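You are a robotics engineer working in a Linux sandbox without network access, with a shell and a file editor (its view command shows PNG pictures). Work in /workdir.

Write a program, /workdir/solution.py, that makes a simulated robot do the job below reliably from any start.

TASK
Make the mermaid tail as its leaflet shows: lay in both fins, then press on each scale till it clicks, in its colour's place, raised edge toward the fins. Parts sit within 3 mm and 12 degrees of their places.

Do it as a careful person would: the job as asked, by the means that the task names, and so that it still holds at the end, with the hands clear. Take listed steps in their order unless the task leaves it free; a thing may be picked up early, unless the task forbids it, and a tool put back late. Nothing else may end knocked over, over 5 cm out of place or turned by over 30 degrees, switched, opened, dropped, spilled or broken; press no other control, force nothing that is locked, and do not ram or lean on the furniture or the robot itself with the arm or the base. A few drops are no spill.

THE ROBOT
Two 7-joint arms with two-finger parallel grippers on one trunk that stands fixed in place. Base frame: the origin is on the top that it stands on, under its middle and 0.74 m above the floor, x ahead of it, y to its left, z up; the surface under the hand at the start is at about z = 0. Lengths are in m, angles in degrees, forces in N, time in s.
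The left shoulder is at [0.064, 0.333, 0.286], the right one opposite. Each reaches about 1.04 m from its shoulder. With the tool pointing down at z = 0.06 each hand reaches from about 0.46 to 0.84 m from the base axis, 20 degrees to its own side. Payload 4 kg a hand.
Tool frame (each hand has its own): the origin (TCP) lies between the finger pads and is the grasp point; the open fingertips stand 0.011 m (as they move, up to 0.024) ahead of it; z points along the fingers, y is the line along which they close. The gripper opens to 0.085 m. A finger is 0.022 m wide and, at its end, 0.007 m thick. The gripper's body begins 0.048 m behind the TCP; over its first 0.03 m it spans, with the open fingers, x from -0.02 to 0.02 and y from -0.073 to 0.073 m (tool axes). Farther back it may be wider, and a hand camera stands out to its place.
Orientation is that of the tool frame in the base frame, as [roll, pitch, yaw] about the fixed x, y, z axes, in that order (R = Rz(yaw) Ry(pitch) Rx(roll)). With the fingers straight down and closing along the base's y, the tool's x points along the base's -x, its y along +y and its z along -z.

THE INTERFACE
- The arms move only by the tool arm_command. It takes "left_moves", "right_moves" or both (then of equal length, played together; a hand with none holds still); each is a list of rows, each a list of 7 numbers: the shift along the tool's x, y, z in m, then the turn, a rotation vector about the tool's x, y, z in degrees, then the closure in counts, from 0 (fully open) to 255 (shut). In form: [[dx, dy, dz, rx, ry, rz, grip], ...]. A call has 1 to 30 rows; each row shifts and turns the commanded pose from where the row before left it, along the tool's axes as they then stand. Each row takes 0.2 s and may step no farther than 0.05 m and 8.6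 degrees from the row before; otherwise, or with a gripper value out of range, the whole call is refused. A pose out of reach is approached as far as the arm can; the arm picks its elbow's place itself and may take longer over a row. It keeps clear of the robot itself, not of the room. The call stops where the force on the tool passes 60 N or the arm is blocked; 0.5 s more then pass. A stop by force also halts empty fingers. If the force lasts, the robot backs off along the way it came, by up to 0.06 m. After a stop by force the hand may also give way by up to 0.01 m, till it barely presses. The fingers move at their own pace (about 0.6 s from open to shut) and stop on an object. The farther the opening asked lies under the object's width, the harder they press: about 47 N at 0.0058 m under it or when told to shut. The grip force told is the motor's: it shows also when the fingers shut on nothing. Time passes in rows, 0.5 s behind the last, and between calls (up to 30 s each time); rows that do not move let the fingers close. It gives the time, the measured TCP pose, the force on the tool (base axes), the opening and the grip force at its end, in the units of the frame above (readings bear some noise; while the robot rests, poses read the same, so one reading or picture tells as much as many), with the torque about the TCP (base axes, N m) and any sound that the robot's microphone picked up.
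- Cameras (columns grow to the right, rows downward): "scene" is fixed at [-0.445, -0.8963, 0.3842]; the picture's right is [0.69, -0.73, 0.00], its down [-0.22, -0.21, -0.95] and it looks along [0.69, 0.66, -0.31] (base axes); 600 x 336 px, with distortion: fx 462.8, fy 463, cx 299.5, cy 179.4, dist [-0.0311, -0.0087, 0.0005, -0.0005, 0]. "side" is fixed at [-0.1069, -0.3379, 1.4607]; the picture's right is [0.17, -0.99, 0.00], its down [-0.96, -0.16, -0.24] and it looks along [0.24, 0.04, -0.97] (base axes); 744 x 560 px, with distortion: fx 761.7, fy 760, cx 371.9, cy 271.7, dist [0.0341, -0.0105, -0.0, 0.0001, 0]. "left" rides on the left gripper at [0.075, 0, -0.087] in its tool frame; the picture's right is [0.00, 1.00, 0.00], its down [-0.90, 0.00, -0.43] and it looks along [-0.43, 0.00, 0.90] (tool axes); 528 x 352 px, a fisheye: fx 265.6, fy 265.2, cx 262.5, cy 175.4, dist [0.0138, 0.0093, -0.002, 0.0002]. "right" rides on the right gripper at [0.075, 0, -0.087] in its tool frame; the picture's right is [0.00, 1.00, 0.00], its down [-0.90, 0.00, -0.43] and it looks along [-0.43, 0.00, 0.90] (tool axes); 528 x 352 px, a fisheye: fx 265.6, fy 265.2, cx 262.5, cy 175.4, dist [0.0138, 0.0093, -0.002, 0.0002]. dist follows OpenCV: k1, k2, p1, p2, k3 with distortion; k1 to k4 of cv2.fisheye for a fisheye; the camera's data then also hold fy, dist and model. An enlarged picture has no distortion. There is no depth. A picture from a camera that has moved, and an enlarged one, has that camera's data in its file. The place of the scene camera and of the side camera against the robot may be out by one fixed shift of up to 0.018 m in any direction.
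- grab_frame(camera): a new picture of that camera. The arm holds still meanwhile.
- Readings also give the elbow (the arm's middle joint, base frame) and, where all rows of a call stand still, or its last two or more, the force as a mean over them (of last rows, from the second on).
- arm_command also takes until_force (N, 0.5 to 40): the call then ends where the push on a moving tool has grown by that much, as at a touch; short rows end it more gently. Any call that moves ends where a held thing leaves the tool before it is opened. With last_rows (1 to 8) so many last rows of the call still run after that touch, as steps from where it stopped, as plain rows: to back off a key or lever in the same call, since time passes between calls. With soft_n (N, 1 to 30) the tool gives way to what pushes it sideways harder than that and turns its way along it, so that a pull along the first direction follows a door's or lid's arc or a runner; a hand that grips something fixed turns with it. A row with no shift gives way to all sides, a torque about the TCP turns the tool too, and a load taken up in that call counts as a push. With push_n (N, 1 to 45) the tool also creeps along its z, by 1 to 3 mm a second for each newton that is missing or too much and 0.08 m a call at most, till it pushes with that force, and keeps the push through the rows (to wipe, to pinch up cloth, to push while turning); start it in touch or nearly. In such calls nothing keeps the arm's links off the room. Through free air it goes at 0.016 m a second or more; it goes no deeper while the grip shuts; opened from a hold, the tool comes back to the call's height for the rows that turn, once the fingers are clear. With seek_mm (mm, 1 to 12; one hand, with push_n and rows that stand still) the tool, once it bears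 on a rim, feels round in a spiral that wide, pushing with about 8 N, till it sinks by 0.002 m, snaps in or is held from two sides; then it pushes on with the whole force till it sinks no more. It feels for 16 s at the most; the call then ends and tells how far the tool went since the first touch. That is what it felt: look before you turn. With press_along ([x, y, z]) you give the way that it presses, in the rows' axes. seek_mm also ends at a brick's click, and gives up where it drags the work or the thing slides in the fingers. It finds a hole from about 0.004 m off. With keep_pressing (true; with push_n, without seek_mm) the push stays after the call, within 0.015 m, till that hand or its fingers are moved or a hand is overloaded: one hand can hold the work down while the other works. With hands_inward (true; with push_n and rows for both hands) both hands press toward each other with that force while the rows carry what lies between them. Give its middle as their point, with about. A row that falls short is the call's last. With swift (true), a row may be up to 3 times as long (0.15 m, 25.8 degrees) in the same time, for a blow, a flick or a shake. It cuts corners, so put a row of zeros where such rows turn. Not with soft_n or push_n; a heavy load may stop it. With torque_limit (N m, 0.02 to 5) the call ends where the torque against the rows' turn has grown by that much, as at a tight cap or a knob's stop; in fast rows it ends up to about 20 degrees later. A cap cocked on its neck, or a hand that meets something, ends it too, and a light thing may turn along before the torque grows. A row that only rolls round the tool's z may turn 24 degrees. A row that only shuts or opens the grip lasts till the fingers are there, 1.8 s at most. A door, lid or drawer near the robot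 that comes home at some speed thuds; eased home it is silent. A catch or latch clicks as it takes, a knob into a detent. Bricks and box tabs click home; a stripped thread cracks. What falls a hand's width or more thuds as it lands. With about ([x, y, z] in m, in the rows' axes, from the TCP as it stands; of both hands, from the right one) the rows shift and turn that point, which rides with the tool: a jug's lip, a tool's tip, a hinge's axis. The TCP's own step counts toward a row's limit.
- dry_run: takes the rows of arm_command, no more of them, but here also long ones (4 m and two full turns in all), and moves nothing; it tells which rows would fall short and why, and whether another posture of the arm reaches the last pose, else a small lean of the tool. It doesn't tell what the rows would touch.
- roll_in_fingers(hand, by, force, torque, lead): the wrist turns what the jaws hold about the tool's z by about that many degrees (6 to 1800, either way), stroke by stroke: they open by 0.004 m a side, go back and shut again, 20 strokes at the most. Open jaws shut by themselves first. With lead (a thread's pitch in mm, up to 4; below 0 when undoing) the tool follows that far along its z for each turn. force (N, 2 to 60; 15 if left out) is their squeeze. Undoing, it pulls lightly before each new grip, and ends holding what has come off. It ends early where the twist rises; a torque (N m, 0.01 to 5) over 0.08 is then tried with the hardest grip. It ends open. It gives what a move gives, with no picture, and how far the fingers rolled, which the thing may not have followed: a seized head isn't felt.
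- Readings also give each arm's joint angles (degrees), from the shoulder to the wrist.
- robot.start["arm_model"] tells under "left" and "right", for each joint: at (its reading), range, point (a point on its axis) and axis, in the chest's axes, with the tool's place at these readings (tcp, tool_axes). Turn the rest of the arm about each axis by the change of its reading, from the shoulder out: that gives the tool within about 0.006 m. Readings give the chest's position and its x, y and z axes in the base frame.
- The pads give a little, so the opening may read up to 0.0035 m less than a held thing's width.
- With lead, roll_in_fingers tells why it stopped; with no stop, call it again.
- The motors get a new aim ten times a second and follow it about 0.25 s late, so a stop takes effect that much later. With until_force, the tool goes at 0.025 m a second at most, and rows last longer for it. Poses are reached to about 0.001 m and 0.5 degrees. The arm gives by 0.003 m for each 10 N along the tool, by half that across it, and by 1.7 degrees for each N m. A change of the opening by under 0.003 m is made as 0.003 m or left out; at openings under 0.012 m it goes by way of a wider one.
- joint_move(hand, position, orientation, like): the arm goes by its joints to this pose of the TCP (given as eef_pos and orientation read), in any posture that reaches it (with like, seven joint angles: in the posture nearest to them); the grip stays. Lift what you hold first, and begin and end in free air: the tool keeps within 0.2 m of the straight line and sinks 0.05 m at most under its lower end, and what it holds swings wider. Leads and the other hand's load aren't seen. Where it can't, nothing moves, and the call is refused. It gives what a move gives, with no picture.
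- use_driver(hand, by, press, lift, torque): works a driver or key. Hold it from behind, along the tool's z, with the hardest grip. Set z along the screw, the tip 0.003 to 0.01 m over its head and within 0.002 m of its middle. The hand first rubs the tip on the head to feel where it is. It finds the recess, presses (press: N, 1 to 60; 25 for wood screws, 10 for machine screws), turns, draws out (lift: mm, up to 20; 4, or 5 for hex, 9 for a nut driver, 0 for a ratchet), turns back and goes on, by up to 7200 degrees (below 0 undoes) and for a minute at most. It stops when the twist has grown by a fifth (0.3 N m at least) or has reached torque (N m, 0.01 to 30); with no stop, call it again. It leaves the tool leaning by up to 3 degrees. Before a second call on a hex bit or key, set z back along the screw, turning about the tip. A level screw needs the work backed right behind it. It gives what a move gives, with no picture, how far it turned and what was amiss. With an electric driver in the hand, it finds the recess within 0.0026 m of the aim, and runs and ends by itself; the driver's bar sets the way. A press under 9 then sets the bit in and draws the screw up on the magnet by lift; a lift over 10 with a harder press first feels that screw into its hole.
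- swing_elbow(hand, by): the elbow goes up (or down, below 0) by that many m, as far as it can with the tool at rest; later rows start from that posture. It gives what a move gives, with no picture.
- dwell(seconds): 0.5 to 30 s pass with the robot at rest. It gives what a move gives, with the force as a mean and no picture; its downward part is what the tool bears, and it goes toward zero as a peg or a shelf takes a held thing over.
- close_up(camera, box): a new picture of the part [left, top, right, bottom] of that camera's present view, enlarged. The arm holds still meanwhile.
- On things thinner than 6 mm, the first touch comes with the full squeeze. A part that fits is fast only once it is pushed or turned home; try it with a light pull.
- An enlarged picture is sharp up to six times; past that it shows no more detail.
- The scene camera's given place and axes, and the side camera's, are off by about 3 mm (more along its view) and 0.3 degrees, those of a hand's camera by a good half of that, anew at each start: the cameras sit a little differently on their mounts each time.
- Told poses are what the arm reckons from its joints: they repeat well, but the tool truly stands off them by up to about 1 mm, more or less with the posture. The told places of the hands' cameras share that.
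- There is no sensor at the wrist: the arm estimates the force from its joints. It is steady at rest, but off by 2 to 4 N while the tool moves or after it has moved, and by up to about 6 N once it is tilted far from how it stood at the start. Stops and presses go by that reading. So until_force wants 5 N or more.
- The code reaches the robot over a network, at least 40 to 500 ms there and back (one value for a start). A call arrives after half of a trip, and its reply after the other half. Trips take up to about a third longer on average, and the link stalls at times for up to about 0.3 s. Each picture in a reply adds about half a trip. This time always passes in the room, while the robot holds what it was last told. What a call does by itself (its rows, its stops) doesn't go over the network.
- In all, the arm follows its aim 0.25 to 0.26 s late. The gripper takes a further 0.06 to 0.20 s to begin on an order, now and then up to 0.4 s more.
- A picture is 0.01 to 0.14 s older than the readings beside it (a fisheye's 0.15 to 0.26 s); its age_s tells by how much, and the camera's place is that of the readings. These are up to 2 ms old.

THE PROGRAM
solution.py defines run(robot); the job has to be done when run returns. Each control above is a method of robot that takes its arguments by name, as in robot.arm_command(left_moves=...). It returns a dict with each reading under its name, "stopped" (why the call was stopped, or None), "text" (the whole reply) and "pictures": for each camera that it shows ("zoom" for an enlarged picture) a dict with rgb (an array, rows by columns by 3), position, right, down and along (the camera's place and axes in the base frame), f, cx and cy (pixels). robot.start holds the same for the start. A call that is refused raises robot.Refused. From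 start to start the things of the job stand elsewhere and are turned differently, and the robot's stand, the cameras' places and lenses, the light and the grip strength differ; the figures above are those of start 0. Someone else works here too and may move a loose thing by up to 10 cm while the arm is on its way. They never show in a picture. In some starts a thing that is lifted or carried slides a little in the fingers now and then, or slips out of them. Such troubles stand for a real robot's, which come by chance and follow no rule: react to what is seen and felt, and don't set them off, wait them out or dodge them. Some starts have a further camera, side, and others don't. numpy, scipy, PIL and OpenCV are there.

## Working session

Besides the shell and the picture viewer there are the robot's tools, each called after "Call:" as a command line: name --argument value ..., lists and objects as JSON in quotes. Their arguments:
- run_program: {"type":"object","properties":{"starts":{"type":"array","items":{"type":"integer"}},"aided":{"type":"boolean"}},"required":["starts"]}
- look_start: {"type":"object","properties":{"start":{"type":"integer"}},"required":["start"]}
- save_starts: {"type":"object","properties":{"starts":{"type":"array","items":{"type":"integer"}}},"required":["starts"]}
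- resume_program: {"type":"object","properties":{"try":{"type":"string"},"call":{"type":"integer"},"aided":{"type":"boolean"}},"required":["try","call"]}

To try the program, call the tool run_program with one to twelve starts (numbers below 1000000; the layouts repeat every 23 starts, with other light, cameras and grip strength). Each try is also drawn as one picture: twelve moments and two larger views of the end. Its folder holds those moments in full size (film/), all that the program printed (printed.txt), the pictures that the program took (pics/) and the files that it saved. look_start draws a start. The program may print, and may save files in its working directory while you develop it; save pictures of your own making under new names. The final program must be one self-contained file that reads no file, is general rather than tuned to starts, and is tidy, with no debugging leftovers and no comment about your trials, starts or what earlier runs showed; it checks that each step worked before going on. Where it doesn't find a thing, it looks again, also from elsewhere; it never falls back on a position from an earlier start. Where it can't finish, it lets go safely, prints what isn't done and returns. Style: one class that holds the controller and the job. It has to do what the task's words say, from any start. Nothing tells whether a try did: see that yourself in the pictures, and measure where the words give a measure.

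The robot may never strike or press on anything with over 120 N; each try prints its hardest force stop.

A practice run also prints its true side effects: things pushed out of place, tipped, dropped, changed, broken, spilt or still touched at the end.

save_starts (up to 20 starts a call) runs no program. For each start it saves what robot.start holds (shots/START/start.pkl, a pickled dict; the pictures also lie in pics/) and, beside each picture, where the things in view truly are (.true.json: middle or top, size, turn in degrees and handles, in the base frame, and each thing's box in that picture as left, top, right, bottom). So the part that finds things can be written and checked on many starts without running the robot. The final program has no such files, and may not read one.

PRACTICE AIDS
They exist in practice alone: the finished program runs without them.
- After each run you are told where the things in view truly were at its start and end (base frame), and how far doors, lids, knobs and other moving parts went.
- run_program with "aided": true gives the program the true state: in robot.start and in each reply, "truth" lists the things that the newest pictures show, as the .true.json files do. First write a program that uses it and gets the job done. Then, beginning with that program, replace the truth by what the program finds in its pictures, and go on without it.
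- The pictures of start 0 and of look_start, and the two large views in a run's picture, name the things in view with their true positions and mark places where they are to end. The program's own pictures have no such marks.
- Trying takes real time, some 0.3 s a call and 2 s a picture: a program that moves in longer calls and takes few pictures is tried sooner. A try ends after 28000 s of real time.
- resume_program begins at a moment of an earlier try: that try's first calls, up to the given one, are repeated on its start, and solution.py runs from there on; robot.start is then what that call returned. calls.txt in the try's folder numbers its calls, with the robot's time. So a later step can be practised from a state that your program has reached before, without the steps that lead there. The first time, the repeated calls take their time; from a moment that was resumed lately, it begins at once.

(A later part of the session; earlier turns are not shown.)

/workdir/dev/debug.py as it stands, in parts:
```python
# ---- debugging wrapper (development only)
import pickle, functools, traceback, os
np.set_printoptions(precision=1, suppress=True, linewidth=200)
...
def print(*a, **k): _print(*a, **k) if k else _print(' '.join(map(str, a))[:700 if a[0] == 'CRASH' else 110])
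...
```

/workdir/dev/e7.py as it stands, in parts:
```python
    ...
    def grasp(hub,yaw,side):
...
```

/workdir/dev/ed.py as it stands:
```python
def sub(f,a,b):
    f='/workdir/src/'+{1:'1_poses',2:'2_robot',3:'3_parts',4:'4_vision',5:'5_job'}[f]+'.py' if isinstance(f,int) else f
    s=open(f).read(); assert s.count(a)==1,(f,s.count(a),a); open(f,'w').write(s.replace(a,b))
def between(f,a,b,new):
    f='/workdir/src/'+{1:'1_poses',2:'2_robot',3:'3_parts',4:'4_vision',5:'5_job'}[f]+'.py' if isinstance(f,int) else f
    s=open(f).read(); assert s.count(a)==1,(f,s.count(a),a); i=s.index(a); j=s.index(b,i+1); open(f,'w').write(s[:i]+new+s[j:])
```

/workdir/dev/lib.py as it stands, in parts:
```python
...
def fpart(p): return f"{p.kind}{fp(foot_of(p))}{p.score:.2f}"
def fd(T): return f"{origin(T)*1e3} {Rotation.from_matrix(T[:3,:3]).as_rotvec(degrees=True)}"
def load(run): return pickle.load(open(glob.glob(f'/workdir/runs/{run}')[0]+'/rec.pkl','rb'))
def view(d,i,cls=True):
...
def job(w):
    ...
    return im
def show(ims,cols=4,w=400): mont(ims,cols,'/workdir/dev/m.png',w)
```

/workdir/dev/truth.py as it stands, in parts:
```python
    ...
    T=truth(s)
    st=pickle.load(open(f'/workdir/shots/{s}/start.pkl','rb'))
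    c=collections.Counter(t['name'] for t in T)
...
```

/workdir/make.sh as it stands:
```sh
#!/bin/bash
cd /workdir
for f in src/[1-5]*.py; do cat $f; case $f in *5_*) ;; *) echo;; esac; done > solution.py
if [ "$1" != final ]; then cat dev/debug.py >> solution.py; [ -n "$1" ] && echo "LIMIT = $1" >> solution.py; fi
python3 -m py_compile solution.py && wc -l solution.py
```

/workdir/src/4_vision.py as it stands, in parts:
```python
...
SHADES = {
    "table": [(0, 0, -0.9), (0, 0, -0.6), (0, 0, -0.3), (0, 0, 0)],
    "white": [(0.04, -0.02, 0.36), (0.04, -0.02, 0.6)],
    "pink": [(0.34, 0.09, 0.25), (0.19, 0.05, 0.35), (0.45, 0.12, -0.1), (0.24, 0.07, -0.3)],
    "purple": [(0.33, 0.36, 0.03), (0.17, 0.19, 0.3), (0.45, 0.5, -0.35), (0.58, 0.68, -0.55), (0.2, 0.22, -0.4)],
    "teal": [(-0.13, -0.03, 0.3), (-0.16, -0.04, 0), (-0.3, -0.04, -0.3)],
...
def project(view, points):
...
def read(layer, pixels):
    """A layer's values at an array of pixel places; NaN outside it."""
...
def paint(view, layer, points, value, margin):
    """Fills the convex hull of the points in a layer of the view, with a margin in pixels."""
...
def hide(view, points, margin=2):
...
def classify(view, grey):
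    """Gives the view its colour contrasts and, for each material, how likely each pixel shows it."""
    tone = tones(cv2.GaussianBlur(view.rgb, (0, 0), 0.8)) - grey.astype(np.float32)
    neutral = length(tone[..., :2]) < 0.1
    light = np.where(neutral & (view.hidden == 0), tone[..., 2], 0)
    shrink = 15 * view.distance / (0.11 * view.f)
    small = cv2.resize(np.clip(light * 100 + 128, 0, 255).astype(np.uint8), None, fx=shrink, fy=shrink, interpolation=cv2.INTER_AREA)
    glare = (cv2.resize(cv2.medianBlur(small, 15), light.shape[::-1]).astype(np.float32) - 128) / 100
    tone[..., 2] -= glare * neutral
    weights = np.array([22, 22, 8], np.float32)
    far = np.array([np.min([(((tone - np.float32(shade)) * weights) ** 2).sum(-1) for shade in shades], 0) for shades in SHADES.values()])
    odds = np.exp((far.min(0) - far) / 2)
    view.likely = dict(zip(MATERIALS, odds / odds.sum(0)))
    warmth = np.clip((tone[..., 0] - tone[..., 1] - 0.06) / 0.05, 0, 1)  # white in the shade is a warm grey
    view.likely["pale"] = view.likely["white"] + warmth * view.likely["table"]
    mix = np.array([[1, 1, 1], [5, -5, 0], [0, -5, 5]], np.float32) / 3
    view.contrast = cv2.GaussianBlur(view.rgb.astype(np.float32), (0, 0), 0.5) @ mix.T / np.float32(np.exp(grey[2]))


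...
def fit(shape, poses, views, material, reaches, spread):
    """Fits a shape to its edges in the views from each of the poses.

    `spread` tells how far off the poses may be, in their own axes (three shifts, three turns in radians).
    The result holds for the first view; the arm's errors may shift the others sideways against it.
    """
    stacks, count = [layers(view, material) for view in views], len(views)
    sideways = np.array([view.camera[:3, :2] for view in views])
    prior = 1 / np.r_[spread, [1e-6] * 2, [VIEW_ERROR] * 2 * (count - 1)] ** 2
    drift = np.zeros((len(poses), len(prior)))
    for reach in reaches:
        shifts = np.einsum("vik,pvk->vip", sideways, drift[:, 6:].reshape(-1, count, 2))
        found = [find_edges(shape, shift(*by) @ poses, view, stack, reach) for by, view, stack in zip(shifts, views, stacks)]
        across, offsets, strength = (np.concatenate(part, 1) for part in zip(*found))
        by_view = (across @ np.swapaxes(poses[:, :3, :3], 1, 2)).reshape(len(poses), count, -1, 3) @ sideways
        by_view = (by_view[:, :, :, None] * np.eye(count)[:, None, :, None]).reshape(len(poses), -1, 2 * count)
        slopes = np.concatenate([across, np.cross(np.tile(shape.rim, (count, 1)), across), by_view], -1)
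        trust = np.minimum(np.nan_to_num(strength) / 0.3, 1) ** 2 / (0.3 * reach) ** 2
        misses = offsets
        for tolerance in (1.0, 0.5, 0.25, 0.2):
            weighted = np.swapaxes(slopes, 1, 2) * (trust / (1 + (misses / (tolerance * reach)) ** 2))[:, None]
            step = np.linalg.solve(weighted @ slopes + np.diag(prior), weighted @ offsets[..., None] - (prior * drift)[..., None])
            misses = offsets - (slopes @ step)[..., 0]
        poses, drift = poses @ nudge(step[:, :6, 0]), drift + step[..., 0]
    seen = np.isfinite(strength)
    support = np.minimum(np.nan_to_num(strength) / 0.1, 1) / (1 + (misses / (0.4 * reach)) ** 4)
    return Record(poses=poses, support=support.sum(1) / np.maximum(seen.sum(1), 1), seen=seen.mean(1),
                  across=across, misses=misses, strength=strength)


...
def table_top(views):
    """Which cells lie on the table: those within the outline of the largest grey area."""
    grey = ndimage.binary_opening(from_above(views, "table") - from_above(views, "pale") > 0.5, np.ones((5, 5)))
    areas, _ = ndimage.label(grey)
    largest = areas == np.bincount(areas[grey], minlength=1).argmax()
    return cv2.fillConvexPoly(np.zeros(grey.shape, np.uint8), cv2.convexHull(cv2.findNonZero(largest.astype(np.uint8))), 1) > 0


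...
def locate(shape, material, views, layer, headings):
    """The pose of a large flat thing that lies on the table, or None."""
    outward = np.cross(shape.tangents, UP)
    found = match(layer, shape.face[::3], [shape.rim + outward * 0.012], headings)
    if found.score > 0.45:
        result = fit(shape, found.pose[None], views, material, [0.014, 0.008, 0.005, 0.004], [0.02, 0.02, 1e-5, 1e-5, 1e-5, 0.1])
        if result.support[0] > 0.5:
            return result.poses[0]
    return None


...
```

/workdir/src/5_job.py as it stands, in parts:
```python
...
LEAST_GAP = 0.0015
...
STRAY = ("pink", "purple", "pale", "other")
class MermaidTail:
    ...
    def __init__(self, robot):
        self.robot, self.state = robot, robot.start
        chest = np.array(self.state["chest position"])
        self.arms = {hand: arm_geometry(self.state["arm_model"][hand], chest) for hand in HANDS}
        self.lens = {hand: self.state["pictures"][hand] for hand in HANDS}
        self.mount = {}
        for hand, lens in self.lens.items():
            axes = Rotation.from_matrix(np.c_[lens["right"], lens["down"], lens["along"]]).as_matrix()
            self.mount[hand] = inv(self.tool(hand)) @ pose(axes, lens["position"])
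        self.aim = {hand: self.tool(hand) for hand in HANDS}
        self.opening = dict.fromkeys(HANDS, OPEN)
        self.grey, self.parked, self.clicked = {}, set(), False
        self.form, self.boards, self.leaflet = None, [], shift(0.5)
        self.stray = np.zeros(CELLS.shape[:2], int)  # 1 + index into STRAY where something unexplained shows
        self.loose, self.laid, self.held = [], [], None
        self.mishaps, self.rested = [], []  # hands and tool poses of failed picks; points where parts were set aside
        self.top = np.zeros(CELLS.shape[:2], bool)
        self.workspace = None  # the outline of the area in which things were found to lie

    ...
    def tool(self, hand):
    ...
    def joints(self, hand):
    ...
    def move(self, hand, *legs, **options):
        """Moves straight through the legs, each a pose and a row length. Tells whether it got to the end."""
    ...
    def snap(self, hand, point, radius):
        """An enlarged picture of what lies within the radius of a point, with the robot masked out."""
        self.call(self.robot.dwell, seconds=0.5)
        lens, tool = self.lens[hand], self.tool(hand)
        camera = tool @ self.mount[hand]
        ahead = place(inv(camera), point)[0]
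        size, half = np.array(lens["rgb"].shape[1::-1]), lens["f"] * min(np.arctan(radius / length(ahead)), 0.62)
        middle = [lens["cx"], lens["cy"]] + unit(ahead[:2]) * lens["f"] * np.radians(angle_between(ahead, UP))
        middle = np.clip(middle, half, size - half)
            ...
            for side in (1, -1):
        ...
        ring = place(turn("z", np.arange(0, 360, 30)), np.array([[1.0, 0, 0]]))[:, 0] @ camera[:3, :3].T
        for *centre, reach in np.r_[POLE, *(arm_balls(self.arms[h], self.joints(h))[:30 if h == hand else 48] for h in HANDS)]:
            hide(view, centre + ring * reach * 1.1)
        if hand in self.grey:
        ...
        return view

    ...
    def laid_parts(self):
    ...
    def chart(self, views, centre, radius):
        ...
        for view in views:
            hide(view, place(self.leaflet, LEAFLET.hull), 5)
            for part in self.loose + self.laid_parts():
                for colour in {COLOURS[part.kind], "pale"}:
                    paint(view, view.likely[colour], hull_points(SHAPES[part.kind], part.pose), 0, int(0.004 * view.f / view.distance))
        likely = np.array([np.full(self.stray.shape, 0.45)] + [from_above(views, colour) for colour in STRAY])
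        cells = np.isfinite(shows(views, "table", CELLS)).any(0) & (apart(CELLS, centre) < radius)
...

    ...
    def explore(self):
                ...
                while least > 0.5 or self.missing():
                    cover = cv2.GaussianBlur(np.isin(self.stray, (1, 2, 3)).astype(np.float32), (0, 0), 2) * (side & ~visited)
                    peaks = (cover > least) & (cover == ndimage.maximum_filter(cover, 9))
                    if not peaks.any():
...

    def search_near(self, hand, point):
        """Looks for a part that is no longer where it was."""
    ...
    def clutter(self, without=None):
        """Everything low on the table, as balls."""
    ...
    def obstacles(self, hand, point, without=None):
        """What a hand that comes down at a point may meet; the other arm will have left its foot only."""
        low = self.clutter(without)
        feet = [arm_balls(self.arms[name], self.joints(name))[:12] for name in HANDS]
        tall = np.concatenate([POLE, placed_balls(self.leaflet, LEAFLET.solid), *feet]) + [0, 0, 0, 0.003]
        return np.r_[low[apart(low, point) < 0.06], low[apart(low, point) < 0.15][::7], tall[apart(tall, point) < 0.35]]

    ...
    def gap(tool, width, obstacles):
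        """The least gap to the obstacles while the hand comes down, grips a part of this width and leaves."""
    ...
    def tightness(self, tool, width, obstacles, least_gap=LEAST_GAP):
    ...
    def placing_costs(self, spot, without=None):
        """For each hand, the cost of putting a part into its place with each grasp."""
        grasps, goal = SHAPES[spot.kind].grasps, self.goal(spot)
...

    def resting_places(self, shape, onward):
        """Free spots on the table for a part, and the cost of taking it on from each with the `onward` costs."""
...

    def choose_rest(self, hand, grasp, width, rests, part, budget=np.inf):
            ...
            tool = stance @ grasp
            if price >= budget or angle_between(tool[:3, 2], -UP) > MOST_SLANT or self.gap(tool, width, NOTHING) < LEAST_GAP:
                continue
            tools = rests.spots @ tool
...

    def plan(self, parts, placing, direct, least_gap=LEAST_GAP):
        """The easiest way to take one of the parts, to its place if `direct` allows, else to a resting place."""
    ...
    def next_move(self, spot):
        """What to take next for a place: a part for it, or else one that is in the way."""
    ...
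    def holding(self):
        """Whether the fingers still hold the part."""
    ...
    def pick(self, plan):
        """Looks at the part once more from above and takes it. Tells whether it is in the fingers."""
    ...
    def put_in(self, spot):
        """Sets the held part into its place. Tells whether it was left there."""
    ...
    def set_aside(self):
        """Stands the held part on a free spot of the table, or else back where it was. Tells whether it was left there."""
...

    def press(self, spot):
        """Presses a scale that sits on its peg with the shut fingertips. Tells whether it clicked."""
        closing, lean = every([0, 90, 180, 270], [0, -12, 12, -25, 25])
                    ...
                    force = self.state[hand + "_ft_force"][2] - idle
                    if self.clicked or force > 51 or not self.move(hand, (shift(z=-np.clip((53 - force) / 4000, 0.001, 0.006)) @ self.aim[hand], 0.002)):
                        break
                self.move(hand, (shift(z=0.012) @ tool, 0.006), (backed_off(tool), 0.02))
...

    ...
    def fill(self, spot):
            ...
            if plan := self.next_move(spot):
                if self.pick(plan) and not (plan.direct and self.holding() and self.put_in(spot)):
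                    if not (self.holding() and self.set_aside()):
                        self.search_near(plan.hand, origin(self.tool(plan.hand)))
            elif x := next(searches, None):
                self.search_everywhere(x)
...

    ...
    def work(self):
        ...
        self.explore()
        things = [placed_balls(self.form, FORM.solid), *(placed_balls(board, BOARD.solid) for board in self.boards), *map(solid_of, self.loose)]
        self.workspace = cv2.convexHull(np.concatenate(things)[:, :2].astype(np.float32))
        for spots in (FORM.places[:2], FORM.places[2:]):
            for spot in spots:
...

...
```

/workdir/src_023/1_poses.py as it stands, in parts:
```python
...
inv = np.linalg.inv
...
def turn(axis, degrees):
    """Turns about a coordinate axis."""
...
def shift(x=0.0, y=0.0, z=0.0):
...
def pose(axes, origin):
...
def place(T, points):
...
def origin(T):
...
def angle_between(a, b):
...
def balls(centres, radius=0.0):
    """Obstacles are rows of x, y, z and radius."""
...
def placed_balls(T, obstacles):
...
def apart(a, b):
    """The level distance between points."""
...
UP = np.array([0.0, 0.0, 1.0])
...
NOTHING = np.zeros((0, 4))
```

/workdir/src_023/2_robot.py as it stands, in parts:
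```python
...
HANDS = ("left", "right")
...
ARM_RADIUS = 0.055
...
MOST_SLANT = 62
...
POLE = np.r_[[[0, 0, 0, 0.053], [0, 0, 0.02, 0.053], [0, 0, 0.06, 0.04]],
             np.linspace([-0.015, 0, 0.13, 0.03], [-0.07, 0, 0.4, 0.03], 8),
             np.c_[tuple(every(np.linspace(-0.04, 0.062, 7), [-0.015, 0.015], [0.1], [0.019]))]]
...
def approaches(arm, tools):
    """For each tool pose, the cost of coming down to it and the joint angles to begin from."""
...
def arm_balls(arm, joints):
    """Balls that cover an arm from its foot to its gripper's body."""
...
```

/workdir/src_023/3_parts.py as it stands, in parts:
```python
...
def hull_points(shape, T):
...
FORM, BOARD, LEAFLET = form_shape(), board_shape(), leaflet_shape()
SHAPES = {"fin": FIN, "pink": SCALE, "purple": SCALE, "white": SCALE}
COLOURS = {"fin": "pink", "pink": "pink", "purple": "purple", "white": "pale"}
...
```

```bash
cd /workdir/dev && cat > e33.py <<'E'
from ed import *
sub(5,'''        """What a hand that comes down at a point may meet; the other arm will have left its foot only."""
        low = self.clutter(without)
        feet = [arm_balls(self.arms[name], self.joints(name))[:12] for name in HANDS]
        tall = np.concatenate([POLE, placed_balls(self.leaflet, LEAFLET.solid), *feet]) + [0, 0, 0, 0.003]
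''','''        """What a hand that comes down at a point may meet; the other arm will be parked, its upper arm upright."""
        low = self.clutter(without)
        posts = [balls(np.linspace(arm.shoulder * [1, 1, 0], arm.shoulder + 0.25 * (name != hand) * UP, 20), ARM_RADIUS)
                 for name, arm in self.arms.items()]
        tall = np.concatenate([POLE, placed_balls(self.leaflet, LEAFLET.solid), *posts]) + [0, 0, 0, 0.003]
''')
between(5,'''        """For each hand, the cost of putting a part into its place with each grasp."""''','''    def resting_places''',
'''        """For each hand, the cost of putting a part into its place with each grasp; the least tried come first."""
        grasps, goal = SHAPES[spot.kind].grasps, self.goal(spot)
        tools, costs, failures = goal @ grasps.tools, [], []
        for hand in HANDS:
            obstacles = self.obstacles(hand, origin(goal), without)
            cost = np.where(grasps.direct, approaches(self.arms[hand], tools)[0], np.inf)
            for i in np.flatnonzero(np.isfinite(cost)):
                cost[i] += self.tightness(tools[i], grasps.width[i], obstacles)
            failed = [angle_between(tools[:, :3, 0], tool[:3, 0]) < 30 for name, tool in self.mishaps
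                      if name == hand and apart(origin(tool), origin(goal)) < 0.025]
            costs.append(cost)
            failures.append(sum(failed, np.zeros(len(tools))))
        failures -= np.min(failures, where=np.isfinite(costs), initial=len(self.mishaps))
        return dict(zip(HANDS, costs + 250 * failures))

''')
sub(5,'''                if self.pick(plan) and not (plan.direct and self.holding() and self.put_in(spot)):
                    if not (self.holding() and self.set_aside()):
                        self.search_near(plan.hand, origin(self.tool(plan.hand)))
''','''                if self.pick(plan):
                    self.deliver(plan, spot)
''')
sub(5,'''    def press(self, spot):
''','''    def deliver(self, plan, spot):
        """Takes the picked part to its place or else to a free spot, and looks for it if it is lost on the way."""
        if plan.direct and self.holding():
            if self.put_in(spot):
                return
            if self.holding():
                self.mishaps.append((plan.hand, self.goal(spot) @ plan.first_grasp))
        if not (self.holding() and self.set_aside()):
            self.search_near(plan.hand, origin(self.tool(plan.hand)))

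    def press(self, spot):
''')
sub(5,'hands and tool poses of failed picks; points','hands and tool poses of failed attempts; points')
E
python3 e33.py; cat > c9.py <<'E'
exec(open('/workdir/dev/lib.py').read())
import time
for r,k in [('14',10),('14',11),('14',13),('14',5)]:
    d=load('024_start'+r); n,name,w=d['worlds'][k]; j=job(w)
    j.laid=[s for s in FORM.places if any(s.name==x.name for x in j.laid)]
    spot=[s for s in FORM.places if s.name==name][0]
    for _ in range(5):
        t=time.time()
        p=j.next_move(spot); T=j.goal(spot)@p.grasp
        cost,q=approaches(j.arms[p.hand],T[None])
        print(r,k,p and (p.hand,fpart(p.part),round(p.cost),bool(p.direct),p.least_gap),T[:3,0],q[0],round(time.time()-t,1))
        j.mishaps.append((p.hand,T))
E
python3 c9.py
```

```text
14 10 ('left', 'purple[358.5 308.7 2.4 y-159.6 t18.7]0.96', 229, True, 0.0015) [ 0.9  -0.13 -0.43] [ 14.57  25.53   0.   129.76 -23.75  50.62   9.5 ] 0.3
14 10 ('right', 'purple[358.5 308.7 2.4 y-159.6 t18.7]0.96', 239, True, 0.0015) [ 0.99 -0.06 -0.14] [ 72.43  52.58   0.    62.67  -3.9   80.4  -73.67] 0.2
14 10 ('right', 'purple[358.5 308.7 2.4 y-159.6 t18.7]0.96', 239, True, 0.0015) [-0.99  0.06  0.14] [ 72.43  52.58   0.    62.67  -3.9   80.4  106.33] 0.2
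14 10 ('left', 'purple[358.5 308.7 2.4 y-159.6 t18.7]0.96', 246, True, 0.0015) [-0.9   0.13  0.43] [  26.11   25.75   15.    130.17  -29.28   53.65 -162.91] 0.2
14 10 ('left', 'purple[358.5 308.7 2.4 y-159.6 t18.7]0.96', 229, True, 0.0015) [ 0.9  -0.13 -0.43] [ 14.57  25.53   0.   129.76 -23.75  50.62   9.5 ] 0.2
14 11 ('right', 'purple[520.0 319.9 0.0 y30.2 t0.0]1.00', 229, True, 0.0015) [-1.    0.03 -0.  ] [ 77.26  50.79   0.    65.96   2.79  77.   100.34] 0.2
14 11 ('right', 'purple[520.0 319.9 0.0 y30.2 t0.0]1.00', 229, True, 0.0015) [ 1.   -0.03  0.  ] [ 77.26  50.79   0.    65.96   2.79  77.   -79.66] 0.2
14 11 ('left', 'purple[386.6 395.5 12.0 y-155.2 t0.0]0.88', 303, True, 0.0015) [ 0.9  -0.13 -0.43] [ 14.57  25.53   0.   129.76 -23.75  50.62   9.5 ] 0.2
14 11 ('left', 'purple[386.6 395.5 12.0 y-155.2 t0.0]0.88', 314, True, 0.0015) [-0.9   0.13  0.43] [  26.11   25.75   15.    130.17  -29.28   53.65 -162.91] 0.2
14 11 ('right', 'purple[520.0 319.9 0.0 y30.2 t0.0]1.00', 444, False, 0.0015) [ 0.02  0.93 -0.37] [78.09 58.59  0.   51.53  3.9  91.54  9.83] 0.5
14 13 ('right', 'purple[480.5 -118.8 0.0 y-89.5 t0.0]0.99', 205, True, 0.0015) [ 1.   -0.03  0.  ] [ 77.26  50.79   0.    65.96   2.79  77.   -79.66] 0.2
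14 13 ('right', 'purple[480.5 -118.8 0.0 y-89.5 t0.0]0.99', 205, True, 0.0015) [-1.    0.03 -0.  ] [ 77.26  50.79   0.    65.96   2.79  77.   100.34] 0.2
14 13 ('left', 'purple[386.6 395.5 12.0 y-155.2 t0.0]0.88', 303, True, 0.0015) [ 0.9  -0.13 -0.43] [ 14.57  25.53   0.   129.76 -23.75  50.62   9.5 ] 0.2
14 13 ('left', 'purple[480.5 -118.8 0.0 y-89.5 t0.0]0.99', 314, True, 0.0015) [-0.9   0.13  0.43] [  26.11   25.75   15.    130.17  -29.28   53.65 -162.91] 0.2
14 13 ('right', 'purple[480.5 -118.8 0.0 y-89.5 t0.0]0.99', 431, False, 0.0015) [ 0.02  0.97 -0.24] [77.2  50.39  0.   66.83  2.81 76.53 10.37] 0.5
14 5 ('right', 'white[296.6 -386.5 0.0 y172.4 t0.0]1.00', 194, True, 0.0015) [0.99 0.01 0.14] [ 76.32  42.8    0.    83.75  11.76  65.97 -82.93] 0.4
14 5 ('right', 'white[296.6 -386.5 0.0 y172.4 t0.0]1.00', 194, True, 0.0015) [-0.99 -0.01 -0.14] [76.32 42.8   0.   83.75 11.76 65.97 97.07] 0.4
14 5 ('right', 'white[296.6 -386.5 0.0 y172.4 t0.0]1.00', 267, True, 0.0015) [ 0.9  -0.13 -0.43] [ 55.53  54.43   0.    64.2  -14.51  87.2  -56.34] 0.4
14 5 ('right', 'white[296.6 -386.5 0.0 y172.4 t0.0]1.00', 267, True, 0.0015) [-0.9   0.13  0.43] [ 55.53  54.43   0.    64.2  -14.51  87.2  123.66] 0.4
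14 5 ('left', 'white[500.0 383.3 0.0 y172.5 t0.0]0.98', 295, True, 0.0015) [ 0.9  -0.13 -0.43] [ 23.05  30.7    0.   117.68 -26.2   55.22   1.4 ] 0.4
```

```bash
cd /workdir/dev && cat > e34.py <<'E'
from ed import *
sub(5,'''        failures -= np.min(failures, where=np.isfinite(costs), initial=len(self.mishaps))
        return dict(zip(HANDS, costs + 250 * failures))
''','''        fewest = np.min(failures, where=np.isfinite(costs), initial=len(self.mishaps))
        return {hand: cost + 250 * (count - fewest) for hand, cost, count in zip(HANDS, costs, failures)}
''')
sub(1,'import time\n','')
sub('debug.py','import pickle, functools','import time, pickle, functools')
E
python3 e34.py; sed -i '1s/.*/import sys,pickle,glob,warnings,time/' lib.py; python3 c9.py | head -3; cd ..; ./make.sh final; awk 'length>125 {print FILENAME": "FNR": "length}' src/*.py; python3 -m pyflakes solution.py 2>&1 | head; python3 - <<'E'
import ast,re
s=open('/workdir/solution.py').read(); t=ast.parse(s)
names=[n.name for n in ast.walk(t) if isinstance(n,ast.FunctionDef)]+[x.id for n in t.body if isinstance(n,ast.Assign) for tt in n.targets for x in ast.walk(tt) if isinstance(x,ast.Name)]
print([n for n in names if len(re.findall(r'\b'+n+r'\b',s))<2])
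E
```

```text
14 10 ('left', 'purple[358.5 308.7 2.4 y-159.6 t18.7]0.96', 229, True, 0.0015) [ 0.9  -0.13 -0.43] [ 14.57  25.53   0.   129.76 -23.75  50.62   9.5 ] 0.3
14 10 ('right', 'purple[358.5 308.7 2.4 y-159.6 t18.7]0.96', 239, True, 0.0015) [ 0.99 -0.06 -0.14] [ 72.43  52.58   0.    62.67  -3.9   80.4  -73.67] 0.2
14 10 ('right', 'purple[358.5 308.7 2.4 y-159.6 t18.7]0.96', 239, True, 0.0015) [-0.99  0.06  0.14] [ 72.43  52.58   0.    62.67  -3.9   80.4  106.33] 0.2
1489 solution.py
src/4_vision.py: 53: 133
src/4_vision.py: 57: 138
src/4_vision.py: 124: 130
src/4_vision.py: 254: 127
src/4_vision.py: 277: 129
src/5_job.py: 157: 127
src/5_job.py: 266: 135
src/5_job.py: 328: 126
src/5_job.py: 426: 126
src/5_job.py: 722: 153
src/5_job.py: 778: 144
python3.13: No module named pyflakes
['__init__']
```

```bash
cd /workdir/dev && cat > e35.py <<'E'
from ed import *
sub(4,'''    small = cv2.resize(np.clip(light * 100 + 128, 0, 255).astype(np.uint8), None, fx=shrink, fy=shrink, interpolation=cv2.INTER_AREA)
''','''    light = np.clip(light * 100 + 128, 0, 255).astype(np.uint8)
    small = cv2.resize(light, None, fx=shrink, fy=shrink, interpolation=cv2.INTER_AREA)
''')
sub(4,'''    far = np.array([np.min([(((tone - np.float32(shade)) * weights) ** 2).sum(-1) for shade in shades], 0) for shades in SHADES.values()])
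''','''    far = np.array([np.min([(((tone - np.float32(shade)) * weights) ** 2).sum(-1) for shade in shades], 0)
                    for shades in SHADES.values()])
''')
sub(4,'''            step = np.linalg.solve(weighted @ slopes + np.diag(prior), weighted @ offsets[..., None] - (prior * drift)[..., None])
''','''            step = np.linalg.solve(weighted @ slopes + np.diag(prior),
                                   weighted @ offsets[..., None] - (prior * drift)[..., None])
''')
sub(4,'''    return cv2.fillConvexPoly(np.zeros(grey.shape, np.uint8), cv2.convexHull(cv2.findNonZero(largest.astype(np.uint8))), 1) > 0
''','''    outline = cv2.convexHull(cv2.findNonZero(largest.astype(np.uint8)))
    return cv2.fillConvexPoly(np.zeros(grey.shape, np.uint8), outline, 1) > 0
''')
sub(4,'''        result = fit(shape, found.pose[None], views, material, [0.014, 0.008, 0.005, 0.004], [0.02, 0.02, 1e-5, 1e-5, 1e-5, 0.1])
''','''        result = fit(shape, found.pose[None], views, material, [0.014, 0.008, 0.005, 0.004],
                     [0.02, 0.02, 1e-5, 1e-5, 1e-5, 0.1])
''')
sub(5,'''        for *centre, reach in np.r_[POLE, *(arm_balls(self.arms[h], self.joints(h))[:30 if h == hand else 48] for h in HANDS)]:
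''','''        arms = [arm_balls(self.arms[name], self.joints(name))[:30 if name == hand else None] for name in HANDS]
        for *centre, reach in np.concatenate([POLE, *arms]):
''')
sub(5,'''                for colour in {COLOURS[part.kind], "pale"}:
                    paint(view, view.likely[colour], hull_points(SHAPES[part.kind], part.pose), 0, int(0.004 * view.f / view.distance))
''','''                for colour in {COLOURS[part.kind], "pale"}:
                    paint(view, view.likely[colour], hull_points(SHAPES[part.kind], part.pose), 0, margin)
''')
sub(5,'''            hide(view, place(self.leaflet, LEAFLET.hull), 5)
            for part in self.loose + self.laid_parts():
''','''            hide(view, place(self.leaflet, LEAFLET.hull), 5)
            margin = int(0.004 * view.f / view.distance)
            for part in self.loose + self.laid_parts():
''')
sub(5,'''                    cover = cv2.GaussianBlur(np.isin(self.stray, (1, 2, 3)).astype(np.float32), (0, 0), 2) * (side & ~visited)
''','''                    coloured = (self.stray > 0) & (self.stray < len(STRAY))
                    cover = cv2.GaussianBlur(coloured.astype(np.float32), (0, 0), 2) * (side & ~visited)
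''')
sub(5,'''            if price >= budget or angle_between(tool[:3, 2], -UP) > MOST_SLANT or self.gap(tool, width, NOTHING) < LEAST_GAP:
''','''            if (price >= budget or angle_between(tool[:3, 2], -UP) > MOST_SLANT
                    or self.gap(tool, width, NOTHING) < LEAST_GAP):
''')
sub(5,'''                    if self.clicked or force > 51 or not self.move(hand, (shift(z=-np.clip((53 - force) / 4000, 0.001, 0.006)) @ self.aim[hand], 0.002)):
''','''                    deeper = shift(z=-np.clip((53 - force) / 4000, 0.001, 0.006)) @ self.aim[hand]
                    if self.clicked or force > 51 or not self.move(hand, (deeper, 0.002)):
''')
sub(5,'''        things = [placed_balls(self.form, FORM.solid), *(placed_balls(board, BOARD.solid) for board in self.boards), *map(solid_of, self.loose)]
''','''        things = [placed_balls(self.form, FORM.solid), *(placed_balls(board, BOARD.solid) for board in self.boards),
                  *map(solid_of, self.loose)]
''')
E
python3 e35.py; cd ..; sed -n '/def chart/,/def take_stock/p' src/5_job.py; ls shots | head -30 | tr '\n' ' '; ls shots/0 shots/0/pics 2>/dev/null; ls pics | head -5
```

```text
    def chart(self, views, centre, radius):
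        """Notes the coloured patches within the radius that no known part explains."""
        for view in views:
            hide(view, place(self.leaflet, LEAFLET.hull), 5)
            margin = int(0.004 * view.f / view.distance)
            for part in self.loose + self.laid_parts():
                for colour in {COLOURS[part.kind], "pale"}:
                    paint(view, view.likely[colour], hull_points(SHAPES[part.kind], part.pose), 0, margin)
        likely = np.array([np.full(self.stray.shape, 0.45)] + [from_above(views, colour) for colour in STRAY])
        cells = np.isfinite(shows(views, "table", CELLS)).any(0) & (apart(CELLS, centre) < radius)
        self.stray[cells] = (likely.argmax(0) * (self.top & (CELLS[..., 0] < self.leaflet[0, 3] + 0.13)))[cells]

    def take_stock(self, views, centre, radius):
0 1 10 11 12 13 14 15 16 17 18 19 2 20 21 22 3 4 5 6 7 8 9 shots/0:
pics
start.pkl

shots/0/pics:
000_left.json
000_left.png
000_left.true.json
000_right.json
000_right.png
000_right.true.json
000_scene.json
000_scene.png
000_scene.true.json
000_side.json
000_side.png
000_side.true.json
```

Call:
save_starts --starts '[5003,77777,400001,912345]'

```text
shots/5003: start.pkl, pics/000_scene.true.json, pics/000_right.true.json, pics/000_left.true.json, pics/000_side.true.json
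shots/77777: start.pkl, pics/000_scene.true.json, pics/000_right.true.json, pics/000_left.true.json, pics/000_side.true.json
shots/400001: start.pkl, pics/000_scene.true.json, pics/000_right.true.json, pics/000_left.true.json, pics/000_side.true.json
shots/912345: start.pkl, pics/000_scene.true.json, pics/000_right.true.json, pics/000_left.true.json, pics/000_side.true.json
```

```bash
cd /workdir && cat > dev/c11.py <<'E'
exec(open('/workdir/dev/lib.py').read())
import json
ims=[]
for s in [0,7,15,21,5003,77777,400001,912345]:
    st=pickle.load(open(f'/workdir/shots/{s}/start.pkl','rb'))
    ims.append(cv2.putText(st['pictures']['scene']['rgb'][:,:,::-1].copy(),str(s),(5,25),0,0.8,(0,255,255),2))
cv2.imwrite('/workdir/dev/m.png',np.vstack([np.hstack([cv2.resize(i,(600,336)) for i in ims[k:k+2]]) for k in range(0,8,2)]))
E
python3 dev/c11.py
```

```text
(no output)
```

View /workdir/dev/m.png

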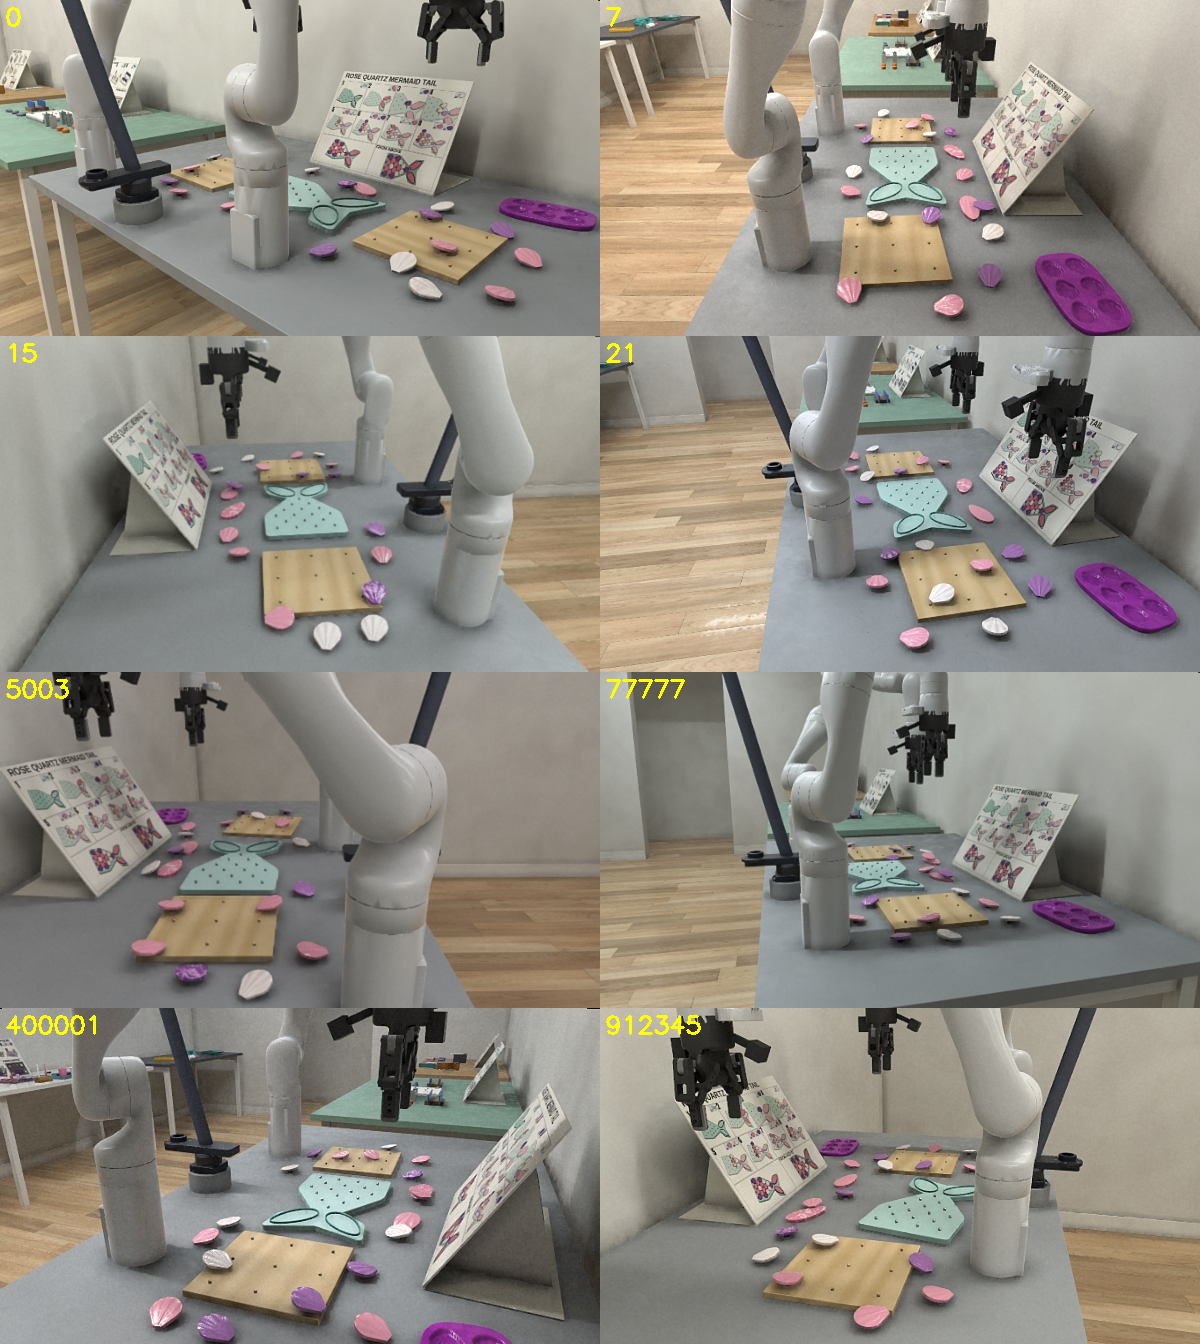

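```bash
cd /workdir && cat > dev/c12.py <<'E'
exec(open('/workdir/dev/lib.py').read())
ims=[]; seen=set()
for folder in sorted(glob.glob('/workdir/runs/02[034]_start*')):
    s=int(folder.split('start')[1])
    if s in seen: continue
    try: d=pickle.load(open(folder+'/rec.pkl','rb'))
    except Exception: continue
    seen.add(s); L=d['end']['leaflet']
    a,b=np.meshgrid(np.linspace(0.105,0.0,150),np.linspace(0.0,-0.2,286),indexing='ij')
    pts=place(L@turn('y',-60),np.stack([a,b,0*a],-1))
    best=None
    for i,r in enumerate(d['views']):
        v=Record(**r); uv=project(v,pts[::30,::50]); h,w=cv2.imdecode(v.hidden,-1).shape
        z=place(inv(v.camera),pts[::30,::50])[...,2]
        if (uv>0).all() and (uv[...,0]<w).all() and (uv[...,1]<h).all() and (z>0.05).all():
            area=cv2.contourArea(cv2.convexHull(uv.reshape(-1,2).astype(np.float32)))
            hid=cv2.imdecode(v.hidden,-1)[uv[...,1].astype(int),uv[...,0].astype(int)].mean()
            if hid<0.15 and (best is None or area>best[0]): best=(area,i)
    if best is None: print('none',s); continue
    v=view(d,best[1],False)
    im=cv2.remap(v.rgb[:,:,::-1],project(v,pts).astype(np.float32),None,cv2.INTER_CUBIC)
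    ims.append(cv2.putText(im,str(s),(3,145),0,0.6,(0,0,255),2))
while len(ims)%5: ims.append(0*ims[0])
cv2.imwrite('/workdir/dev/m.png',np.vstack([np.hstack(ims[k:k+5]) for k in range(0,len(ims),5)]))
E
python3 dev/c12.py
```

```text
none 10
none 13
none 6
none 15
none 19
none 21
none 4
```

View /workdir/dev/m.png

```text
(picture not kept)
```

```bash
cd /workdir && ./make.sh && rm -rf src_025 && cp -r src src_025
```

```text
1574 solution.py
```

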